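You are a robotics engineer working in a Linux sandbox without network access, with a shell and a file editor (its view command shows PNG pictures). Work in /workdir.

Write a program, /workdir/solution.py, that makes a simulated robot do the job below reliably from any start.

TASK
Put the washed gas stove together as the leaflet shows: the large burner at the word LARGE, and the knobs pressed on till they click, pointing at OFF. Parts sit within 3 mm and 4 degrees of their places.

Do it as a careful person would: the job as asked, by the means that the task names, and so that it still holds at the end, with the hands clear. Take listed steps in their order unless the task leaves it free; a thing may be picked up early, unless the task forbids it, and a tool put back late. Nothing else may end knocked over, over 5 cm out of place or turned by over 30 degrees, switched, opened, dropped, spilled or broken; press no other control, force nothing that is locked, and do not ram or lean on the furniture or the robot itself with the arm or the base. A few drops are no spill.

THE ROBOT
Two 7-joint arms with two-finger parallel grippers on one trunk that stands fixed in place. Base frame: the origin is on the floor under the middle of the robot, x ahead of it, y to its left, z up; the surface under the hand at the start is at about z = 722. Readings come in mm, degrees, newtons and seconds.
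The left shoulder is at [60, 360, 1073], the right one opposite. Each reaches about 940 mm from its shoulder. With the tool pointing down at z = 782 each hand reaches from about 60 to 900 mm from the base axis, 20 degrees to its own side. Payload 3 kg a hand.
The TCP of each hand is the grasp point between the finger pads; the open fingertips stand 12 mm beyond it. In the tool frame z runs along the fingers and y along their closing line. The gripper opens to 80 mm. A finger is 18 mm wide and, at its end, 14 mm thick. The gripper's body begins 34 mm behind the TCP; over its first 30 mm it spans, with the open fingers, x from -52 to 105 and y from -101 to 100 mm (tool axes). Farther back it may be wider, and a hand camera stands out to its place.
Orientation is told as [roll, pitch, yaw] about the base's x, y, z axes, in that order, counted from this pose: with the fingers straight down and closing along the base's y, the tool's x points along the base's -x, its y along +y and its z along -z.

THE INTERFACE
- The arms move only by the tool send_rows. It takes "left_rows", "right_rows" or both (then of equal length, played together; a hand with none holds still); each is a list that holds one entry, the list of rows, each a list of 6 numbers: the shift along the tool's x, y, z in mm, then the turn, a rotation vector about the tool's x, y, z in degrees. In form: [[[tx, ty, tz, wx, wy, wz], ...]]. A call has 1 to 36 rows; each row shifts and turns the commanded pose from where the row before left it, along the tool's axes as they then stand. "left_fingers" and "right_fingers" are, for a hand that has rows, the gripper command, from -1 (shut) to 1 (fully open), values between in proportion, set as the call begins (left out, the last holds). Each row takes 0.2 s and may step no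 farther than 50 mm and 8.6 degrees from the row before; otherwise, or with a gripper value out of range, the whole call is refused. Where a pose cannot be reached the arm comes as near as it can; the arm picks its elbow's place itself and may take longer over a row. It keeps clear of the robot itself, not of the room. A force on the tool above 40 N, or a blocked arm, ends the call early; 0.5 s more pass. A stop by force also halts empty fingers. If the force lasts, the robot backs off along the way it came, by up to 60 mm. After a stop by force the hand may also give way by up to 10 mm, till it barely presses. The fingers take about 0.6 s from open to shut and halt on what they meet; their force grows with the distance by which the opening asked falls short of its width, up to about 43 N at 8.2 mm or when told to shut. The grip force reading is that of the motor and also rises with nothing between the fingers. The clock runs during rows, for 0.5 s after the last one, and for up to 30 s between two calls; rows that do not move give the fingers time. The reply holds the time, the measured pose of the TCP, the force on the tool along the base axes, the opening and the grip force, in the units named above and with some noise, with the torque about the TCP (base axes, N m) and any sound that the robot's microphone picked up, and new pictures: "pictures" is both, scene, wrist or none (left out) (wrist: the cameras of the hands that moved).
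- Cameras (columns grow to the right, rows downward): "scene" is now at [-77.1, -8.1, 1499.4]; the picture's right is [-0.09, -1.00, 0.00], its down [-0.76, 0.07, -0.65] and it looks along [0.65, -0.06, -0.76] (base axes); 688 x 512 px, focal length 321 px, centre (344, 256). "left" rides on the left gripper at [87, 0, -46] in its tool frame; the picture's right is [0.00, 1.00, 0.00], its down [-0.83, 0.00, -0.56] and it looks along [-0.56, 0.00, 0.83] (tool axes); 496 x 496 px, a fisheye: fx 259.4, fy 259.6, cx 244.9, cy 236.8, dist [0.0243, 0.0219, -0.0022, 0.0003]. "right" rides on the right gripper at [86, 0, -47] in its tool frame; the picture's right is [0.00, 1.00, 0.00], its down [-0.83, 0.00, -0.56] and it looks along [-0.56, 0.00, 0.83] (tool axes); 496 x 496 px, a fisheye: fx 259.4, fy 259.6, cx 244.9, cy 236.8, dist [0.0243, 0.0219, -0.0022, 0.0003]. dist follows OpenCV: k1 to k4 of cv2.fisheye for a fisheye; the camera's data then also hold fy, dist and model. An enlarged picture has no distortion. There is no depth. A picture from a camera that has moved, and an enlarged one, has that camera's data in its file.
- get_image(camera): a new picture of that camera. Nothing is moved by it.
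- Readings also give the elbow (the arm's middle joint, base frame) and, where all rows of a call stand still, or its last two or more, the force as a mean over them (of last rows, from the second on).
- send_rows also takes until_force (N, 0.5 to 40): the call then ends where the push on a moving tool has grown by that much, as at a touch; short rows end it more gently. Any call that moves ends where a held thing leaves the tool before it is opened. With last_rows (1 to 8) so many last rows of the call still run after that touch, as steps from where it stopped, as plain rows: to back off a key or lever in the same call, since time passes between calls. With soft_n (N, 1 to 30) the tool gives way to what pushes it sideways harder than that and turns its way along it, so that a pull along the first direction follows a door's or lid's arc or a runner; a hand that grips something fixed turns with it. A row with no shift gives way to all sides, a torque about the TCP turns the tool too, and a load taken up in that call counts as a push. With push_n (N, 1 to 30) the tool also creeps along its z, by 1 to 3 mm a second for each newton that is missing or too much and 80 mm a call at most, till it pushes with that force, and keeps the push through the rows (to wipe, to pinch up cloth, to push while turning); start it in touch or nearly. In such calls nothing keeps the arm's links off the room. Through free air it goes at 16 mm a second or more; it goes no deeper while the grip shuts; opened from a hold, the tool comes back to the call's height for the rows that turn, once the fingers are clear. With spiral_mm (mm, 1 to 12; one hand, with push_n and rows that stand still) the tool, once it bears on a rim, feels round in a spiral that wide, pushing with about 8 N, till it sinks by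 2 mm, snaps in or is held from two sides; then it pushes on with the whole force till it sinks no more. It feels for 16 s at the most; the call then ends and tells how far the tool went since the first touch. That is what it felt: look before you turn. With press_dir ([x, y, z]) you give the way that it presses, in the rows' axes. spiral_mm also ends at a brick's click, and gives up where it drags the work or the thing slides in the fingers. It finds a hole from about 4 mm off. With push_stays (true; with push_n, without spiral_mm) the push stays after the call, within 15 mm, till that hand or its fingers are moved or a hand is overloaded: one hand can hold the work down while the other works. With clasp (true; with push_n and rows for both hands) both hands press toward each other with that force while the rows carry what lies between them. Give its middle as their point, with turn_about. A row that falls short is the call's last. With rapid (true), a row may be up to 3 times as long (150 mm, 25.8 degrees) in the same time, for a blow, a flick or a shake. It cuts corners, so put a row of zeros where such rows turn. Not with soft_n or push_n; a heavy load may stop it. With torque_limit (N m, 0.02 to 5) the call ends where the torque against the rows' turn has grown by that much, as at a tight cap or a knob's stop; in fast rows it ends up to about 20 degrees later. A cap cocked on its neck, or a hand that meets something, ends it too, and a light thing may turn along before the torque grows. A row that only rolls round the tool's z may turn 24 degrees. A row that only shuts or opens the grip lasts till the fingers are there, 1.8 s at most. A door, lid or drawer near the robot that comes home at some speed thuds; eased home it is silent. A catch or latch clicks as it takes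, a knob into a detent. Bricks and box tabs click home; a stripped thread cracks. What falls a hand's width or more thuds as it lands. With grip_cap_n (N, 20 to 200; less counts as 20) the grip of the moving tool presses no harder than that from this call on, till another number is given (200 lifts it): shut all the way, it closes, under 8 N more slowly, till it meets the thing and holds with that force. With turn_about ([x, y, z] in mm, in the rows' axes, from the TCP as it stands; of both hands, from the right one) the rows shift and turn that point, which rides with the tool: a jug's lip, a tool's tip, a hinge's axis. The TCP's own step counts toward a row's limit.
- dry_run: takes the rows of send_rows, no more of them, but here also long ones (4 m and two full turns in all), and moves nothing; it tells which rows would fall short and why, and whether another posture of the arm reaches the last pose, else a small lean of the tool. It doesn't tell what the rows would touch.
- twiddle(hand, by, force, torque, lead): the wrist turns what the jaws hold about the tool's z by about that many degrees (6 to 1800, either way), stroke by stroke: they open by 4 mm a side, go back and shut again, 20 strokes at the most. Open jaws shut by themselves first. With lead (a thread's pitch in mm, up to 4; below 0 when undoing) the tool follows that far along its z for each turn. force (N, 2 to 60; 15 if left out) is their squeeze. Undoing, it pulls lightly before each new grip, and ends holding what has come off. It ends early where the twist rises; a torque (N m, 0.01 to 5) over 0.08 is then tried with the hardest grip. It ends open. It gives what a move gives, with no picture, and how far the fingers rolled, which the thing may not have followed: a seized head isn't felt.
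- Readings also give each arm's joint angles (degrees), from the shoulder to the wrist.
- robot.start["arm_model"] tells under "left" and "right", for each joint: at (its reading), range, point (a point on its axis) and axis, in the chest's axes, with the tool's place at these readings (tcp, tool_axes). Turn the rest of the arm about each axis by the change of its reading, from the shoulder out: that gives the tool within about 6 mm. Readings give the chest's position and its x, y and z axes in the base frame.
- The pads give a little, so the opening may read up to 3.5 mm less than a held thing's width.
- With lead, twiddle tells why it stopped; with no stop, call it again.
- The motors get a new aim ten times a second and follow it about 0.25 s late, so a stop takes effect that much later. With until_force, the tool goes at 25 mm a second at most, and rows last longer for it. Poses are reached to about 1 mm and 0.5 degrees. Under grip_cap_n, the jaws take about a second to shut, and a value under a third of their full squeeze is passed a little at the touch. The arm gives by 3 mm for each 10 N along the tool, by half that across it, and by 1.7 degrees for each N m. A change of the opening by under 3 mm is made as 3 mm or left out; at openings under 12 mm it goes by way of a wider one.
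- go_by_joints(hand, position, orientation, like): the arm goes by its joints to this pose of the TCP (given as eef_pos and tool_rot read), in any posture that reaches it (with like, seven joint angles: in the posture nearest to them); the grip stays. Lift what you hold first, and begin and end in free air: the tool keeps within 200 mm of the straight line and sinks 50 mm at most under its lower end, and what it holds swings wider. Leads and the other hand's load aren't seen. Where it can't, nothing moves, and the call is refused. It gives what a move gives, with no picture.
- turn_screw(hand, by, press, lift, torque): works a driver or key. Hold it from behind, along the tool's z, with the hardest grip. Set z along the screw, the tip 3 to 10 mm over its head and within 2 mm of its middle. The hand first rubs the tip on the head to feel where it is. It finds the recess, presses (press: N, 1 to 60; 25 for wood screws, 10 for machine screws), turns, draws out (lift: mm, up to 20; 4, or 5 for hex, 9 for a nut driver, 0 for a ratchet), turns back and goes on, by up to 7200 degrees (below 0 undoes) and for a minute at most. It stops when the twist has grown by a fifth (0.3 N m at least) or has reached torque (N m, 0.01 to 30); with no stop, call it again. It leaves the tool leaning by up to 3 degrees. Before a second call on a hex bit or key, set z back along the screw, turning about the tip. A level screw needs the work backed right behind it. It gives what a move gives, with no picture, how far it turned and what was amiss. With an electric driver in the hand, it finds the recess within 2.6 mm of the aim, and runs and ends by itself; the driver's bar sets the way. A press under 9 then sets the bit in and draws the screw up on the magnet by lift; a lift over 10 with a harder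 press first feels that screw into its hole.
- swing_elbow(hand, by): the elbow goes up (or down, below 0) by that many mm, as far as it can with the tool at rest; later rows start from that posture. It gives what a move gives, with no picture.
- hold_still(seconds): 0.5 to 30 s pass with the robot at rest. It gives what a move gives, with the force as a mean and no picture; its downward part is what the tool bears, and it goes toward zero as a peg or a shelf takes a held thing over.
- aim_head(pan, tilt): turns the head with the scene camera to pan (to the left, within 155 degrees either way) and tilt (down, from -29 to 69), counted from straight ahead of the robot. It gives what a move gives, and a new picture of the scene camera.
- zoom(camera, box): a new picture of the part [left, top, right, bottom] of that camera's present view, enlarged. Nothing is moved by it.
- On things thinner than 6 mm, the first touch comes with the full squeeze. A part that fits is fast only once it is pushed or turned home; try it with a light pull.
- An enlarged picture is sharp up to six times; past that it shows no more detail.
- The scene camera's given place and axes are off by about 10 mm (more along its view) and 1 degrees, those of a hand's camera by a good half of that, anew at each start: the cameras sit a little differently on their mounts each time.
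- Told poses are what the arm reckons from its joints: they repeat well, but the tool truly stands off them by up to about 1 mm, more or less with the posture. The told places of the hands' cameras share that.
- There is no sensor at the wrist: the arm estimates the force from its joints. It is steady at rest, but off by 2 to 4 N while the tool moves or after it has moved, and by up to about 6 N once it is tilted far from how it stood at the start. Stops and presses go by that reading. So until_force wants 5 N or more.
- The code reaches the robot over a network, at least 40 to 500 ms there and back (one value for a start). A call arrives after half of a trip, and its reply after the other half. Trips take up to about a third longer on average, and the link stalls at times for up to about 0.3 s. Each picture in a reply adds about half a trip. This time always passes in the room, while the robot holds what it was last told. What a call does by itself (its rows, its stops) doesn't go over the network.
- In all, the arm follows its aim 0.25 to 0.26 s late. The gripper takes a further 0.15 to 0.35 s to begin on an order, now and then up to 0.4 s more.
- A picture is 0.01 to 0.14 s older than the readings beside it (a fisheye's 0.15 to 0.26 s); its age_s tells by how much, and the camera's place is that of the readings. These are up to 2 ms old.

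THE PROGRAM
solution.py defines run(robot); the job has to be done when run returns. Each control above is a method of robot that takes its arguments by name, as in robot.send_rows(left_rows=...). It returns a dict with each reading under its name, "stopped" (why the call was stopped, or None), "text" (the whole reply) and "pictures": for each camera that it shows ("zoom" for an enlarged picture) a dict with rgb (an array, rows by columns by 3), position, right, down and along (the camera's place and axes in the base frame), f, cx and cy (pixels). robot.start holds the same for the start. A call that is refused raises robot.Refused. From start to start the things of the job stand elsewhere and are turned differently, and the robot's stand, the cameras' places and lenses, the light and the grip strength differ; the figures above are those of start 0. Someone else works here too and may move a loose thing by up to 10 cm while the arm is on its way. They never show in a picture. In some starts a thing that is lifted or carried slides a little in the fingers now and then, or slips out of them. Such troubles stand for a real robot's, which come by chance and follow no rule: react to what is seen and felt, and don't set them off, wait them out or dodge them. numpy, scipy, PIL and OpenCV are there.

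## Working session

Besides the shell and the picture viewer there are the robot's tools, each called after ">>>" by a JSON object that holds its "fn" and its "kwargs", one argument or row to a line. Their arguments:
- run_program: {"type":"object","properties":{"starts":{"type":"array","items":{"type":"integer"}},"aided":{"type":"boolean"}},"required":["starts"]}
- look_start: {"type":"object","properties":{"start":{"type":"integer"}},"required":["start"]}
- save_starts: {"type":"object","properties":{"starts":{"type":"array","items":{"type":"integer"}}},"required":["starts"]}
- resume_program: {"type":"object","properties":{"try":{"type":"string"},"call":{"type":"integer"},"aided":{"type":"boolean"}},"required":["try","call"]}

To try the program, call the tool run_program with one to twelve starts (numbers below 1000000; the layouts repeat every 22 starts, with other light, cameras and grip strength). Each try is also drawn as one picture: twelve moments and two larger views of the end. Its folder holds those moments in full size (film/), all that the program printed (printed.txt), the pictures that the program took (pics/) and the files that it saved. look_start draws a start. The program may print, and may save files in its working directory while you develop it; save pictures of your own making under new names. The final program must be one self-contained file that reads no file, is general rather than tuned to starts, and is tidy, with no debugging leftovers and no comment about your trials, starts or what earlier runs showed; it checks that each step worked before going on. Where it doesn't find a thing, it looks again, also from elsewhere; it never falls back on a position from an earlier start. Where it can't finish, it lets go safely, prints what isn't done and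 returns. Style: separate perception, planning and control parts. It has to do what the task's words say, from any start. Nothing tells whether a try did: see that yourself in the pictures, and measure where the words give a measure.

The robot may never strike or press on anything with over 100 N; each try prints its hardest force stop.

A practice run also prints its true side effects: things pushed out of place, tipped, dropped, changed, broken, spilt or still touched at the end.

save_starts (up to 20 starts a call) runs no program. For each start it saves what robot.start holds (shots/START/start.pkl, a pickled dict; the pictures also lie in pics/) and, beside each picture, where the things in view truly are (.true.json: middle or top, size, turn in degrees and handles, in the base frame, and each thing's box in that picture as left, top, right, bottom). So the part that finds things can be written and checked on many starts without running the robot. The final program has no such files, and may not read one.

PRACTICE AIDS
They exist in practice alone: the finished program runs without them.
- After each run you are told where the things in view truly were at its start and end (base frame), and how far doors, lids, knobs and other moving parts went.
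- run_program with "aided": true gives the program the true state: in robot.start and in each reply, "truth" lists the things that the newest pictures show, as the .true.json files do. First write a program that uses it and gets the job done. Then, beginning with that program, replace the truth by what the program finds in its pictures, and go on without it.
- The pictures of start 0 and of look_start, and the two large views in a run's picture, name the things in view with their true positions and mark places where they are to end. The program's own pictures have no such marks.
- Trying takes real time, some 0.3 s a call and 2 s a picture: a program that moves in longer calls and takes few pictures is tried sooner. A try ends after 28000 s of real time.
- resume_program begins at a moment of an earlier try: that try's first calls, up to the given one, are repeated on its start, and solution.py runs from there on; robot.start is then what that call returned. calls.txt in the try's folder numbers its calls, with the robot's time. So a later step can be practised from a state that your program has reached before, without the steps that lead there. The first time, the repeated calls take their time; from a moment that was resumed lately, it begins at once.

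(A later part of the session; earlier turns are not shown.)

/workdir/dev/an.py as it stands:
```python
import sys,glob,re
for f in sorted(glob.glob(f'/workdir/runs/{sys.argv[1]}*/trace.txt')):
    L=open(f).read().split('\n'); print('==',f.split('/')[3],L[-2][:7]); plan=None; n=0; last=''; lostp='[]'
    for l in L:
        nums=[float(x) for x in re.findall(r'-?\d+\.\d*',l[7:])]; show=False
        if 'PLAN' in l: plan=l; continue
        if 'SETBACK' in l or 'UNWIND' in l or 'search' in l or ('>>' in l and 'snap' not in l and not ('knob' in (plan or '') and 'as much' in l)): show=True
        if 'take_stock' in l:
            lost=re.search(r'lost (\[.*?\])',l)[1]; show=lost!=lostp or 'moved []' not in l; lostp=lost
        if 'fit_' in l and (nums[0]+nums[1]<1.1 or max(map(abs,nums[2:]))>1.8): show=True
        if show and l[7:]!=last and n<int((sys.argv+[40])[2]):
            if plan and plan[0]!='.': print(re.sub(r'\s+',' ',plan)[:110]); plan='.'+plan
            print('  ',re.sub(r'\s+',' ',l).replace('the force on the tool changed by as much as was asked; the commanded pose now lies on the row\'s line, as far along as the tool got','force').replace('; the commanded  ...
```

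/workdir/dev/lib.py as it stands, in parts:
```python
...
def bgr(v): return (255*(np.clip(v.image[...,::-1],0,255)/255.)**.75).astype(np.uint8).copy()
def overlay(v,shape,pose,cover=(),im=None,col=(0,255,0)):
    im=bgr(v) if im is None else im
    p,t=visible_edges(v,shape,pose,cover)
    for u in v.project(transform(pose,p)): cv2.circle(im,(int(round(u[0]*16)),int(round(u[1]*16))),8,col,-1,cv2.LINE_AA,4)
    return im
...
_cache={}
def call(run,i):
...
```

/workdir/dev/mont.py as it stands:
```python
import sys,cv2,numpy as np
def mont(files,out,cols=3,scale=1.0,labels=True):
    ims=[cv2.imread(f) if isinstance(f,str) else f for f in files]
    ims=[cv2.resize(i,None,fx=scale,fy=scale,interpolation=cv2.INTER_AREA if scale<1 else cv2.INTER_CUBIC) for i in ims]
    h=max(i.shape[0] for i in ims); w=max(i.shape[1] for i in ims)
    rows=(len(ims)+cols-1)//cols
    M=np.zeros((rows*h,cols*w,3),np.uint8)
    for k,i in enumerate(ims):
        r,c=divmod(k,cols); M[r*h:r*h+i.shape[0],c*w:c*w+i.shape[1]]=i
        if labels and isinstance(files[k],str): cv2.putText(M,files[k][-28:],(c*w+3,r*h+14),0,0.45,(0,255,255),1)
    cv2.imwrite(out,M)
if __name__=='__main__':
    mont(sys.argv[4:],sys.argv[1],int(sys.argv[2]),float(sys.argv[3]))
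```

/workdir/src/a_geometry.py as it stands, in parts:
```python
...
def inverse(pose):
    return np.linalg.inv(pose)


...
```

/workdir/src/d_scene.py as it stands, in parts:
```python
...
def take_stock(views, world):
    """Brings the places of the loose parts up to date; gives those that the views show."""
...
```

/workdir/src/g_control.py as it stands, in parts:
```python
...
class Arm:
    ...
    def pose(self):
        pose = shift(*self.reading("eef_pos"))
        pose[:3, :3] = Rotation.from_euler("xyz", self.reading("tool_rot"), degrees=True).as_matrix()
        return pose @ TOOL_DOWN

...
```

>>> {"fn": "run_program", "kwargs": {
  "starts": [13,4,0,2,17,14],
  "aided": true
}}

```text
start 13: the program ran to its end; ended at 775 s after 385 calls; force stops 2, the hardest at 46 N; side effects: none; picture: runs/019_start13/film.png
truly, at the start (base frame, mm): drip pan middle [333.0, 744.0, 720.0], turned 26.0 degrees; large burner base middle [722.0, 585.0, 729.0], turned -92.0 degrees; large flame ring middle [743.0, 296.0, 721.0], turned -90.0 degrees; large burner cap middle [556.0, 964.0, 721.0], turned -152.0 degrees; pan support middle [333.0, -44.0, 744.0], turned 107.0 degrees; drip pan middle [551.0, 756.0, 720.0], turned -85.0 degrees; small burner base middle [712.0, 476.0, 729.0], turned 179.0 degrees; small flame ring middle [704.0, 127.0, 721.0], turned 159.0 degrees; small burner cap middle [316.0, 928.0, 721.0], turned 148.0 degrees; pan support middle [571.0, -54.0, 744.0], turned 49.0 degrees; drip pan middle [745.0, 792.0, 720.0], turned 176.0 degrees; small burner base middle [730.0, 387.0, 729.0], turned 79.0 degrees; small flame ring middle [841.0, 64.0, 721.0], turned -12.0 degrees; small burner cap middle [430.0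, 905.0, 721.0], turned -81.0 degrees; pan support middle [789.0, -116.0, 744.0], turned 27.0 degrees; stove knob middle [430.0, -179.0, 727.0], turned 4.0 degrees
truly, at the end (base frame, mm): drip pan middle [458.0, 541.0, 792.0], turned 68.0 degrees; large burner base middle [458.0, 541.0, 803.0], turned 27.0 degrees; large flame ring middle [458.0, 541.0, 823.0], turned -70.0 degrees; large burner cap middle [458.0, 541.0, 832.0], turned -172.0 degrees; pan support middle [458.0, 541.0, 819.0], turned 180.0 degrees; drip pan middle [543.0, 350.0, 792.0], turned -125.0 degrees; small burner base middle [458.0, 161.0, 803.0], turned -81.0 degrees; small flame ring middle [543.0, 352.0, 823.0], turned -81.0 degrees; small burner cap middle [543.0, 353.0, 832.0], turned 87.0 degrees; pan support middle [544.0, 349.0, 819.0], turned 90.0 degrees; drip pan middle [459.0, 161.0, 792.0], turned 116.0 degrees; small burner base middle [543.0, 352.0, 803.0], turned 179.0 degrees; small flame ring middle [457.0, 161.0, 823.0], turned 107.0 degrees; small burner cap middle [457.0, 161.0, 832.0], turned -161.0 degrees; pan support middle [459.0, 161.0, 819.0], turned 90.0 degrees; stove knob middle [366.0, 286.0, 801.0], turned -90.0 degrees
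Setback: the right arm can't reach a place to look from.
The stove is put together.

start 4: the program ran to its end; ended at 924 s after 391 calls; force stops 0; side effects: none; picture: runs/019_start4/film.png
truly, at the start (base frame, mm): drip pan middle [533.0, 391.0, 722.0], turned -107.0 degrees; large burner base middle [838.0, 171.0, 731.0], turned -101.0 degrees; large flame ring middle [750.0, -192.0, 723.0], turned 180.0 degrees; large burner cap middle [578.0, 597.0, 723.0], turned 80.0 degrees; pan support middle [339.0, -400.0, 746.0], turned 48.0 degrees; drip pan middle [711.0, 335.0, 722.0], turned -108.0 degrees; small burner base middle [818.0, 83.0, 731.0], turned 169.0 degrees; small flame ring middle [680.0, -382.0, 723.0], turned 167.0 degrees; small burner cap middle [864.0, 496.0, 723.0], turned 18.0 degrees; pan support middle [533.0, -411.0, 746.0], turned 74.0 degrees; drip pan middle [936.0, 299.0, 722.0], turned -109.0 degrees; small burner base middle [823.0, -1.0, 731.0], turned -18.0 degrees; small flame ring middle [723.0, -309.0, 723.0], turned -129.0 degrees; small burner cap middle [749.0, 576.0, 723.0], turned 93.0 degrees; pan support middle [754.0, -544.0, 746.0], turned 13.0 degrees; stove knob middle [331.0, -550.0, 729.0], turned -111.0 degrees
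truly, at the end (base frame, mm): drip pan middle [602.0, -30.0, 794.0], turned -139.0 degrees; large burner base middle [562.0, 173.0, 805.0], turned 26.0 degrees; large flame ring middle [562.0, 173.0, 825.0], turned -173.0 degrees; large burner cap middle [562.0, 173.0, 834.0], turned 27.0 degrees; pan support middle [602.0, -30.0, 821.0], turned 77.0 degrees; drip pan middle [562.0, 174.0, 794.0], turned -121.0 degrees; small burner base middle [477.0, -197.0, 805.0], turned 136.0 degrees; small flame ring middle [476.0, -197.0, 825.0], turned 114.0 degrees; small burner cap middle [604.0, -30.0, 834.0], turned -15.0 degrees; pan support middle [477.0, -196.0, 821.0], turned 77.0 degrees; drip pan middle [477.0, -196.0, 794.0], turned -142.0 degrees; small burner base middle [603.0, -31.0, 805.0], turned 31.0 degrees; small flame ring middle [603.0, -31.0, 825.0], turned 178.0 degrees; small burner cap middle [476.0, -198.0, 834.0], turned 20.0 degrees; pan support middle [562.0, 175.0, 821.0], turned 78.0 degrees; stove knob middle [430.0, 9.0, 803.0], turned -103.0 degrees
Setback: the small burner base is no longer where it was seen.
The stove is put together.

start 0: the program ran to its end; ended at 809 s after 387 calls; force stops 0; side effects: none; picture: runs/019_start0/film.png
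truly, at the start (base frame, mm): drip pan middle [380.0, 336.0, 729.0], turned -90.0 degrees; large burner base middle [799.0, 230.0, 738.0], turned -93.0 degrees; large flame ring middle [763.0, -74.0, 730.0], turned 156.0 degrees; large burner cap middle [529.0, 562.0, 730.0], turned 88.0 degrees; pan support middle [400.0, -453.0, 753.0], turned -147.0 degrees; drip pan middle [591.0, 419.0, 729.0], turned -179.0 degrees; small burner base middle [793.0, 132.0, 738.0], turned -97.0 degrees; small flame ring middle [824.0, -206.0, 730.0], turned -114.0 degrees; small burner cap middle [436.0, 478.0, 730.0], turned -20.0 degrees; pan support middle [611.0, -476.0, 753.0], turned -78.0 degrees; drip pan middle [814.0, 434.0, 729.0], turned 16.0 degrees; small burner base middle [792.0, 39.0, 738.0], turned -96.0 degrees; small flame ring middle [921.0, -224.0, 730.0], turned -14.0 degrees; small burner cap middle [626.0, 600.0, 730.0], turned -106.0 degrees; pan support middle [810.0, -479.0, 753.0], turned -154.0 degrees; stove knob middle [364.0, -636.0, 736.0], turned -96.0 degrees
truly, at the end (base frame, mm): drip pan middle [490.0, 150.0, 801.0], turned -108.0 degrees; large burner base middle [490.0, 150.0, 813.0], turned -131.0 degrees; large flame ring middle [490.0, 150.0, 832.0], turned 138.0 degrees; large burner cap middle [490.0, 150.0, 841.0], turned 30.0 degrees; pan support middle [582.0, -37.0, 828.0], turned -87.0 degrees; drip pan middle [505.0, -230.0, 801.0], turned 123.0 degrees; small burner base middle [505.0, -229.0, 813.0], turned -154.0 degrees; small flame ring middle [505.0, -230.0, 832.0], turned -112.0 degrees; small burner cap middle [582.0, -37.0, 841.0], turned -77.0 degrees; pan support middle [506.0, -230.0, 828.0], turned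 -87.0 degrees; drip pan middle [583.0, -36.0, 801.0], turned -41.0 degrees; small burner base middle [582.0, -37.0, 813.0], turned -114.0 degrees; small flame ring middle [583.0, -37.0, 832.0], turned 8.0 degrees; small burner cap middle [505.0, -229.0, 841.0], turned 177.0 degrees; pan support middle [490.0, 150.0, 828.0], turned -88.0 degrees; stove knob middle [408.0, -109.0, 810.0], turned -88.0 degrees
Setback: the drip pan is no longer where it was seen.
The stove is put together.

start 2: the program ran to its end; ended at 875 s after 380 calls; force stops 0; side effects: none; picture: runs/019_start2/film.png
truly, at the start (base frame, mm): drip pan middle [267.0, 636.0, 719.0], turned -94.0 degrees; large burner base middle [663.0, 546.0, 729.0], turned 73.0 degrees; large flame ring middle [721.0, 248.0, 721.0], turned -89.0 degrees; large burner cap middle [367.0, 820.0, 721.0], turned -72.0 degrees; pan support middle [446.0, -175.0, 743.0], turned -81.0 degrees; drip pan middle [466.0, 627.0, 719.0], turned -77.0 degrees; small burner base middle [674.0, 440.0, 729.0], turned -84.0 degrees; small flame ring middle [749.0, 88.0, 721.0], turned -168.0 degrees; small burner cap middle [610.0, 864.0, 721.0], turned 8.0 degrees; pan support middle [632.0, -131.0, 743.0], turned -76.0 degrees; drip pan middle [688.0, 730.0, 719.0], turned 1.0 degrees; small burner base middle [702.0, 355.0, 729.0], turned -22.0 degrees; small flame ring middle [885.0, 76.0, 721.0], turned 96.0 degrees; small burner cap middle [481.0, 877.0, 721.0], turned 132.0 degrees; pan support middle [869.0, -173.0, 743.0], turned 91.0 degrees; stove knob middle [481.0, -305.0, 727.0], turned 73.0 degrees
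truly, at the end (base frame, mm): drip pan middle [532.0, 259.0, 791.0], turned -161.0 degrees; large burner base middle [406.0, 423.0, 803.0], turned 66.0 degrees; large flame ring middle [407.0, 423.0, 823.0], turned 24.0 degrees; large burner cap middle [406.0, 422.0, 832.0], turned -119.0 degrees; pan support middle [405.0, 424.0, 818.0], turned 13.0 degrees; drip pan middle [405.0, 424.0, 791.0], turned -84.0 degrees; small burner base middle [531.0, 258.0, 803.0], turned -11.0 degrees; small flame ring middle [531.0, 258.0, 823.0], turned -94.0 degrees; small burner cap middle [531.0, 259.0, 832.0], turned -39.0 degrees; pan support middle [492.0, 55.0, 818.0], turned -77.0 degrees; drip pan middle [491.0, 54.0, 791.0], turned -66.0 degrees; small burner base middle [492.0, 53.0, 803.0], turned 31.0 degrees; small flame ring middle [492.0, 52.0, 823.0], turned -140.0 degrees; small burner cap middle [492.0, 52.0, 832.0], turned 46.0 degrees; pan support middle [532.0, 260.0, 818.0], turned 103.0 degrees; stove knob middle [359.0, 218.0, 801.0], turned -77.0 degrees
The stove is put together.

start 17: the program ran to its end; ended at 875 s after 410 calls; force stops 0; side effects: none; picture: runs/019_start17/film.png
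truly, at the start (base frame, mm): drip pan middle [393.0, 420.0, 724.0], turned -80.0 degrees; large burner base middle [704.0, 335.0, 734.0], turned 70.0 degrees; large flame ring middle [763.0, 48.0, 726.0], turned 65.0 degrees; large burner cap middle [546.0, 438.0, 725.0], turned -2.0 degrees; pan support middle [454.0, -359.0, 748.0], turned 161.0 degrees; drip pan middle [668.0, 694.0, 724.0], turned -40.0 degrees; small burner base middle [704.0, 230.0, 734.0], turned -72.0 degrees; small flame ring middle [773.0, -50.0, 726.0], turned -70.0 degrees; small burner cap middle [489.0, 572.0, 725.0], turned 167.0 degrees; pan support middle [669.0, -342.0, 748.0], turned -150.0 degrees; drip pan middle [724.0, 481.0, 724.0], turned -80.0 degrees; small burner base middle [724.0, 145.0, 734.0], turned -93.0 degrees; small flame ring middle [791.0, -160.0, 726.0], turned 106.0 degrees; small burner cap middle [232.0, 497.0, 725.0], turned -67.0 degrees; pan support middle [943.0, -236.0, 748.0], turned -168.0 degrees; stove knob middle [457.0, -569.0, 732.0], turned -118.0 degrees
truly, at the end (base frame, mm): drip pan middle [573.0, 66.0, 796.0], turned -110.0 degrees; large burner base middle [457.0, 237.0, 808.0], turned 139.0 degrees; large flame ring middle [457.0, 238.0, 828.0], turned 134.0 degrees; large burner cap middle [457.0, 238.0, 836.0], turned -6.0 degrees; pan support middle [522.0, -137.0, 823.0], turned -170.0 degrees; drip pan middle [522.0, -137.0, 796.0], turned -96.0 degrees; small burner base middle [522.0, -137.0, 808.0], turned -2.0 degrees; small flame ring middle [573.0, 64.0, 828.0], turned -80.0 degrees; small burner cap middle [523.0, -137.0, 836.0], turned 97.0 degrees; pan support middle [573.0, 65.0, 823.0], turned -170.0 degrees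; drip pan middle [457.0, 237.0, 796.0], turned -112.0 degrees; small burner base middle [573.0, 64.0, 808.0], turned -3.0 degrees; small flame ring middle [522.0, -137.0, 828.0], turned 116.0 degrees; small burner cap middle [573.0, 64.0, 836.0], turned -136.0 degrees; pan support middle [456.0, 236.0, 823.0], turned -80.0 degrees; stove knob middle [398.0, 34.0, 806.0], turned -80.0 degrees
Setback: the left arm was stopped (stopped in row 4 (left hand): the held thing left the tool; the commanded pose is now the measured one).
Setback: the right arm was stopped (stopped in row 5 (right hand): the held thing left the tool; the commanded pose is now the measured one).
The stove is put together.

start 14: the program ran to its end; ended at 818 s after 384 calls; force stops 0; side effects: none; picture: runs/019_start14/film.png
truly, at the start (base frame, mm): drip pan middle [562.0, 361.0, 736.0], turned -89.0 degrees; large burner base middle [897.0, 123.0, 746.0], turned -100.0 degrees; large flame ring middle [830.0, -131.0, 738.0], turned -76.0 degrees; large burner cap middle [566.0, 570.0, 737.0], turned 122.0 degrees; pan support middle [422.0, -387.0, 760.0], turned -94.0 degrees; drip pan middle [769.0, 322.0, 736.0], turned -101.0 degrees; small burner base middle [954.0, 236.0, 746.0], turned 63.0 degrees; small flame ring middle [830.0, -259.0, 738.0], turned -99.0 degrees; small burner cap middle [700.0, 503.0, 737.0], turned 90.0 degrees; pan support middle [580.0, -440.0, 760.0], turned -98.0 degrees; drip pan middle [976.0, 381.0, 736.0], turned 90.0 degrees; small burner base middle [877.0, 1.0, 746.0], turned 176.0 degrees; small flame ring middle [714.0, -406.0, 738.0], turned -87.0 degrees; small burner cap middle [862.0, 479.0, 737.0], turned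 79.0 degrees; pan support middle [809.0, -585.0, 760.0], turned 161.0 degrees; stove knob middle [388.0, -634.0, 744.0], turned -171.0 degrees
truly, at the end (base frame, mm): drip pan middle [613.0, 151.0, 808.0], turned -99.0 degrees; large burner base middle [614.0, 152.0, 820.0], turned -111.0 degrees; large flame ring middle [614.0, 151.0, 840.0], turned -47.0 degrees; large burner cap middle [615.0, 151.0, 848.0], turned 72.0 degrees; pan support middle [613.0, 152.0, 835.0], turned -11.0 degrees; drip pan middle [663.0, -51.0, 808.0], turned -131.0 degrees; small burner base middle [663.0, -50.0, 820.0], turned 33.0 degrees; small flame ring middle [663.0, -50.0, 840.0], turned -69.0 degrees; small burner cap middle [663.0, -49.0, 848.0], turned 40.0 degrees; pan support middle [663.0, -50.0, 835.0], turned -100.0 degrees; drip pan middle [545.0, -222.0, 808.0], turned 42.0 degrees; small burner base middle [877.0, 1.0, 746.0], turned 176.0 degrees; small flame ring middle [714.0, -406.0, 738.0], turned -87.0 degrees; small burner cap middle [862.0, 479.0, 737.0], turned 79.0 degrees; pan support middle [805.0, -583.0, 760.0], turned 159.0 degrees; stove knob middle [477.0, -83.0, 818.0], turned -100.0 degrees
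Setback: the place for the drip pan at the right burner isn't clear.
Setback: no part of this step is within reach.
Setback: no part of this step is within reach.
Setback: no part of this step is within reach.
Setback: no part of this step is within reach.
Setback: no part of this step is within reach.
Setback: no part of this step is within reach.
Setback: no part of this step is within reach.
Setback: no part of this step is within reach.
Setback: no part of this step is within reach.
Setback: the right arm was stopped (stopped in row 4 (right hand): the held thing left the tool; the commanded pose is now the measured one).
Not done: the small burner base at the right burner, the small flame ring at the right burner, the small burner cap at the right burner, the pan support at the right burner.
```

```bash
cd /workdir; sed -i 's/>1.8): show/>2.2): show/' dev/an.py; python3 dev/an.py 019 14 | grep -v "no part of this\|left the tool)" | cut -c1-150
```

```text
== 019_start0  808.5 
 178.7 PLAN left drip pan [813. 434. 721.7] pitch 0 cost 11 middle burner
    185.8 #11 take_stock 3 seen; lost [] moved [('small base', 7)]
    193.0 #12 fit_resting drip pan 0.16+0.00 [2.3 4.8 0.2][ 1. 0.6 -0. ]
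    193.0 SETBACK the drip pan is no longer where it was seen
    201.7 #13 take_stock 6 seen; lost [] moved [('drip pan', 77), ('small base', 5)]
 488.0 PLAN left large burner cap [529.2 562.3 721.7] pitch 0 cost 11 left burner
    526.8 UNWIND left 119.5 1.1 None
 699.8 PLAN right knob [ 457.1 -689.9 721.7] pitch 0 cost 18 left spindle
    734.9 >> the right tool went since the first touch: [-0.6, -0.9, 0.2]
    734.9 >> stopped in row 10 (right hand): it sank and bears again, or is held from two sides
 756.1 PLAN right knob [ 667. -657.9 721.7] pitch 0 cost 22 middle spindle
    786.8 >> the right tool went since the first touch: [-1.0, 0.6, -10.9]
    786.8 >> stopped in row 10 (right hand): it sank and bears again, or is held from two sides
== 019_start13  775.3 
    14.1 UNWIND right 59.2 0.4 None
    63.1 >> right hand would fall short: row 2, 3 (row 2: the arm would meet the other arm; short by 52.0 mm and 24.0 degrees; no clear posture reache
    63.1 >> right hand would fall short: row 2, 3 (row 2: the arm would meet the other arm; short by 56.0 mm and 6.0 degrees; another posture of the a
    74.8 >> right hand would fall short: row 3, 4 (row 3: the arm would meet the other arm; short by 24.0 mm and 30.0 degrees; another posture of the 
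    74.8 >> right hand would fall short: row 3, 4 (row 3: the arm would meet the other arm; short by 23.0 mm and 26.0 degrees; another posture of the 
    74.8 >> right hand would fall short: row 3, 4 (row 3: the arm would meet the other arm; short by 15.0 mm and 14.0 degrees; another posture of the 
    74.8 SETBACK the right arm can't reach a place to look from
    111.8 UNWIND right 74.1 -6.9 None
    122.8 UNWIND right 57.2 0.5 None
 151.6 PLAN left drip pan [333.3 743.9 713. ] pitch 0 cost 13 left burner
    158.3 #6 take_stock 4 seen; lost [] moved [('drip pan', 74)]
 189.0 PLAN left drip pan [746.3 792. 713. ] pitch 10 cost 53 right burner
    204.0 #13 fit_resting drip pan 0.54+0.46 [-1.4 -1.2 -0.4][-0.1 0.5 0. ]
 317.4 PLAN left small flame ring [704.3 126.9 713. ] pitch 0 cost 17 middle burner
    324.6 #32 take_stock 3 seen; lost [] moved [('knob', 5)]
 465.6 PLAN left large burner cap [556.5 963.5 713. ] pitch 0 cost 23 left burner
    492.6 >> stopped in row 9 (left hand): force
 611.0 PLAN left knob [ 562.4 -190.3 713. ] pitch 0 cost 19 left spindle
    642.1 >> stopped in row 2 (left hand): the force on the tool passed its limit at 40 N (the readings are from after the stop)
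== 019_start14  818.3 
 144.3 PLAN left drip pan [769.4 323.3 729.7] pitch 0 cost 12 right burner
    165.3 #9 fit_guide 0.42+0.00 [-3.6 -2.6 -0. ]
    165.3 SETBACK the place for the drip pan at the right isn't clear
    184.3 #10 take_stock 4 seen; lost ['drip pan', 'small base'] moved []
    189.4 #11 take_stock 7 seen; lost ['small base'] moved []
 249.2 PLAN left drip pan [916.2 379.7 729.7] pitch 24 cost 88 right burner
    254.8 #19 take_stock 2 seen; lost ['small base'] moved [('drip pan', 13)]
 254.8 PLAN left drip pan [927. 387.5 729.7] pitch 29 cost 100 right burner
    278.0 #22 fit_held 0.93+0.45 [-0.5 0. 6. ][-0.2 -2.6 -0.1]
    300.3 UNWIND left 57.7 0.7 None
 317.2 PLAN left large burner base [896.4 122.4 729.7] pitch 29 cost 89 left burner
    326.9 #26 take_stock 3 seen; lost [] moved []
 375.4 PLAN left small burner base [894.1 244.6 729.7] pitch 24 cost 61 middle burner
 581.5 PLAN right pan support [ 808.4 -585.4 729.7] pitch 0 cost 9 left burner
    600.0 >> stopped in row 4 (right hand): the held thing left the tool
 642.6 PLAN right knob [ 372.7 -498.9 729.7] pitch 0 cost 18 left spindle
    665.9 #73 fit_held 0.86+0.66 [ 1.9 0.1 -2.9][ 0.1 -2.4 0.2]
    674.6 >> the right tool went since the first touch: [1.2, 0.0, -10.7]
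    674.6 >> stopped in row 10 (right hand): it sank and bears again, or is held from two sides
== 019_start17  875.1 
 117.8 PLAN left drip pan [723.7 480.4 717. ] pitch 0 cost 11 left burner
    139.2 #3 fit_held 0.93+0.69 [ 0.7 -0.4 2.7][-0.2 -0.4 0. ]
 149.7 PLAN left drip pan [667.5 692.4 717. ] pitch 0 cost 11 right burner
    166.7 >> stopped in row 4 (left hand): the held thing left the tool
 420.7 PLAN right small flame ring [772.4 -50.4 717. ] pitch 0 cost 18 middle burner
    441.4 >> stopped in row 5 (right hand): the held thing left the tool
 674.6 PLAN right pan support [ 811.3 -256.8 717. ] pitch 0 cost 9 left burner
    681.7 #79 take_stock 1 seen; lost [] moved [('pan support', 19)]
 720.9 PLAN right knob [ 589.4 -534.2 717. ] pitch 0 cost 17 right spindle
    769.2 UNWIND right 111.7 0.4 None
 817.4 PLAN right knob [ 722.6 -472. 717. ] pitch 0 cost 20 left spindle
    875.1 UNWIND right 56.6 0.3 None
== 019_start2  875.1 
 369.2 PLAN left small flame ring [748.8 88.3 712.9] pitch 0 cost 15 middle burner
    378.0 #36 take_stock 3 seen; lost [] moved [('knob', 6)]
 623.4 PLAN left pan support [ 446.2 -175.1 712.9] pitch 0 cost 9 left burner
    635.3 #68 take_stock 2 seen; lost [] moved [('knob', 7)]
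 808.7 PLAN right knob [ 481.4 -304.9 712.9] pitch 0 cost 22 middle spindle
    834.6 #90 fit_held 0.95+0.72 [ 2.3 -0.1 -1. ][-0.6 -1. -0.1]
== 019_start4  923.8 
 238.4 PLAN left large burner base [837.2 171.9 714.8] pitch 10 cost 33 left burner
    285.2 UNWIND left 86.6 -1.2 None
 333.6 PLAN right small burner base [822.8 -1.3 714.8] pitch 24 cost 64 middle burner
    353.9 #27 fit_resting small base 0.05+0.01 [ 4.1 -3.5 -0.2][ 0.7 0. -0. ]
    353.9 SETBACK the small base is no longer where it was seen
    368.3 #28 take_stock 4 seen; lost [] moved [('small base', 94)]
 510.2 PLAN left small burner cap [749.4 575.2 714.8] pitch 0 cost 10 right burner
    536.1 #52 fit_guide 0.54+0.55 [-1.5 -0.7 -0.2]
 582.7 PLAN left small burner cap [863. 495.7 714.8] pitch 10 cost 56 middle burner
    618.6 #63 fit_resting small cap 0.66+0.55 [1.6 0.9 0.5][-0.4 3.1 -0. ]
    642.1 >> left hand would fall short: row 2 (row 2: the arm would meet the other arm; short by 55.0 mm and 5.0 degrees; another posture of the arm 
```

```bash
cd /workdir && grep -B5 -A4 "passed its limit" runs/019_start13/trace.txt | cut -c1-140; grep -B5 -A9 "0.6, -0.9, 0.2" runs/019_start0/trace.txt | cut -c1-140; sed -n '/ 2[0-9][0-9]\.[0-9] /p' runs/019_start14/trace.txt | cut -c1-140 | tail -14
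cd dev; cat > v.py <<'EOF'
from lib import *
ims=[]
for a in sys.argv[1:]:
    run,i=a.split(':'); r,s=run.split('_'); run=f'{r}_start{s}'; A=call(run,int(i)); n=_cache[run][int(i)][0]; v=A[0]
    if n=='take_stock':
        S=take_stock(*A); im=bgr(v[0])
        for p in S: overlay(v[0],p.kind.shape,p.pose,im=im)
    else:
        s=globals()[n](*A); print(a,n,s.agreement,s.clarity)
        im=overlay(v,*( (A[1].shape,s.pose) if n=='fit_held' else (A[2].kind.shape,s.pose) if n=='fit_resting' else (A[2].guide,s.pose@inverse(A[2].local)@A[2].guide_local)))
    ims.append(im)
cv2.imwrite('v.png',np.hstack(ims))
EOF
python3 v.py 019_14:19 019_14:22 019_14:73
```

```text
 627.2 #79 fit_resting knob 0.86+0.70 [ 0.5  0.1 -0.2][0.  0.  0.2]
 636.3 #80 fit_held 0.97+0.70 [-0.2 -0.6 -0. ][ 0.  -0.   0.3]
 636.3 #81 fit_guide 0.89+0.62 [-0.3 -0.3  0. ]
 641.2    >> stopped in row 7 (left hand): the force on the tool changed by as much as was asked; the commanded pose now lies on the row's l
 641.2    at [366.4, 415.8, 828.3] [-0.2, -0.3, 0.2] F [0.4, 0.6, 0.9] o 11.2 [ 60. -12. -83. 169. -43.  17.  19.]
 642.1    >> stopped in row 2 (left hand): the force on the tool passed its limit at 40 N (the readings are from after the stop); the comman
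 642.1    at [366.4, 415.9, 828.1] [-0.2, -0.3, 0.2] F [1.6, 0.0, -0.7] o 11.2 [ 60. -12. -83. 169. -43.  16.  19.]
 644.8    at [367.0, 416.5, 897.1] [0.1, 0.4, -0.2] F [1.0, 0.9, -0.2] o 11.2 [ 38. -34. -60. 168. -47.  41.  22.]
 644.8 #82 fit_held 0.96+0.72 [ 0.5 -0.  -0. ][-0.  0. -0.]
 644.8 #83 fit_guide 0.88+0.58 [-0.3 -0.3  0. ]
 649.7    >> stopped in row 7 (left hand): the force on the tool changed by as much as was asked; the commanded pose now lies on the row's l
 649.7    at [365.8, 416.5, 827.5] [-0.1, -0.1, 0.3] F [0.1, 0.1, 2.1] o 11.2 [ 60. -11. -82. 169. -42.  16.  18.]
 654.0    >> the left tool went since the first touch: [-1.1, -0.2, -0.8]
 654.0    >> heard: snap
 654.0    >> stopped in row 10 (left hand): the force on the tool passed its limit at 46 N (the readings are from after the stop); the comma
 654.0    at [365.1, 416.0, 815.7] [-0.3, 0.4, 0.4] F [1.3, -1.0, 1.9] o 11.3 [ 77.  -5. -96. 170. -28.  11.   9.]
 655.4    at [365.0, 416.0, 815.7] [-0.2, 0.5, 0.4] F [0.7, -0.7, 1.8] o 30.2 [ 77.  -5. -96. 170. -28.  11.   9.]
 657.2 #84 fit_resting knob 0.80+0.54 [-0.3 -0.2  0.1][ 0.  -0.3  0.3]
 662.3 UNWIND left 36.7 -0.4 None
 715.4 #88 fit_resting knob 0.94+0.79 [0.4 0.3 0. ][ 0.3 -0.4  0.2]
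 724.3 #89 fit_held 0.89+0.67 [ 0.6 -0.1 -0. ][-0.   0.  -0.1]
 724.3 #90 fit_guide 0.89+0.70 [ 0.2  0.1 -0. ]
 729.9    >> stopped in row 9 (right hand): the force on the tool changed by as much as was asked; the commanded pose now lies on the row's 
 729.9    at [402.9, 21.7, 836.3] [0.0, 0.1, -177.9] F [0.6, 1.2, 1.1] o 11.2 [  25.   20.   22.  134.  -15.   28. -123.]
 734.9    >> the right tool went since the first touch: [-0.6, -0.9, 0.2]
 734.9    >> stopped in row 10 (right hand): it sank and bears again, or is held from two sides; the commanded pose is now the measured one
 734.9    at [402.4, 20.7, 826.0] [-0.7, 0.7, -178.0] F [0.1, 1.2, 2.4] o 11.2 [  25.   21.   21.  135.  -17.   25. -122.]
 737.6    at [402.8, 21.1, 825.5] [-0.8, 0.7, -177.9] F [-2.4, -0.5, 14.6] o 11.2 [  25.   21.   21.  135.  -17.   25. -122.]
 738.8    at [402.8, 20.8, 825.9] [-0.8, 0.7, -177.9] F [0.3, 2.2, 7.2] o 11.2 [  25.   21.   21.  135.  -17.   25. -122.]
 742.8    >> heard: snap
 742.8    at [402.8, 21.1, 824.8] [-0.7, 0.5, -177.9] F [-2.8, -1.3, 20.4] o 11.2 [  25.   21.   21.  135.  -17.   26. -122.]
 744.1    at [402.8, 21.1, 824.8] [-0.7, 0.5, -177.9] F [-0.3, 2.1, 6.6] o 11.2 [  25.   21.   21.  135.  -17.   25. -122.]
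 749.3 #91 fit_resting knob 0.97+0.69 [ 0.8 -0.3  0.3][-0.  -1.   0.2]
 749.3 PLAN right knob [ 667.2 -657.5  721.7] pitch 0 cost 20 middle spindle
 225.1 PLAN left drip pan [976.2 381.1 729.7] pitch 33 cost 15 ('hook', array([916.2, 379.7, 729.7]))
 232.8 #17 take_stock 2 seen; lost ['small burner base'] moved []
 237.8 swing 24.4 4.4
 242.8 #18 fit_resting drip pan 0.91+0.72 [ 0.4 -0.8 -0.1][0.1 0.4 0. ]
 249.2 PLAN left drip pan [916.2 379.7 729.7] pitch 24 cost 88 right burner
 254.8 #19 take_stock 2 seen; lost ['small burner base'] moved [('drip pan', 13)]
 254.8 PLAN left drip pan [927.  387.5 729.7] pitch 29 cost 100 right burner
 260.9 #20 take_stock 2 seen; lost ['small burner base'] moved []
 268.7 #21 fit_resting drip pan 0.93+0.71 [ 0.2 -0.4 -0.1][ 0.   0.5 -0. ]
 278.0 #22 fit_held 0.93+0.45 [-0.5  0.   6. ][-0.2 -2.6 -0.1]
 278.0 #23 fit_guide 0.81+0.76 [ 0.2 -0.1  0. ]
 287.7 #24 fit_resting drip pan 0.79+0.69 [-0.5 -0.1  0.3][-0.1  0.1  0. ]
 352.1 PLAN left small burner base [953.6 236.3 729.7] pitch 37 cost 20 ('pinch', array([894.1, 244.6, 729.7]))
 375.4 PLAN left small burner base [894.1 244.6 729.7] pitch 24 cost 61 middle burnerTraceback (most recent call last):
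  File "/workdir/dev/v.py", line 4, in <module>
    run,i=a.split(':'); r,s=run.split('_'); run=f'{r}_start{s}'; A=call(run,int(i)); n=_cache[run][int(i)][0]; v=A[0]
                                                                                       ^^^^^^
NameError: name '_cache' is not defined
```

View /workdir/dev/v.png

```text
The path /workdir/dev/v.png does not exist. Please provide a valid path.
```

```bash
cd /workdir/dev; sed -i 's/_cache/CACHE/g' lib.py v.py; python3 v.py 019_14:19 019_14:22 019_14:73
```

```text
019_14:22 fit_held 0.9297124600638977 0.45311400756124853
019_14:73 fit_held 0.8607594936708861 0.6556986267814249
```

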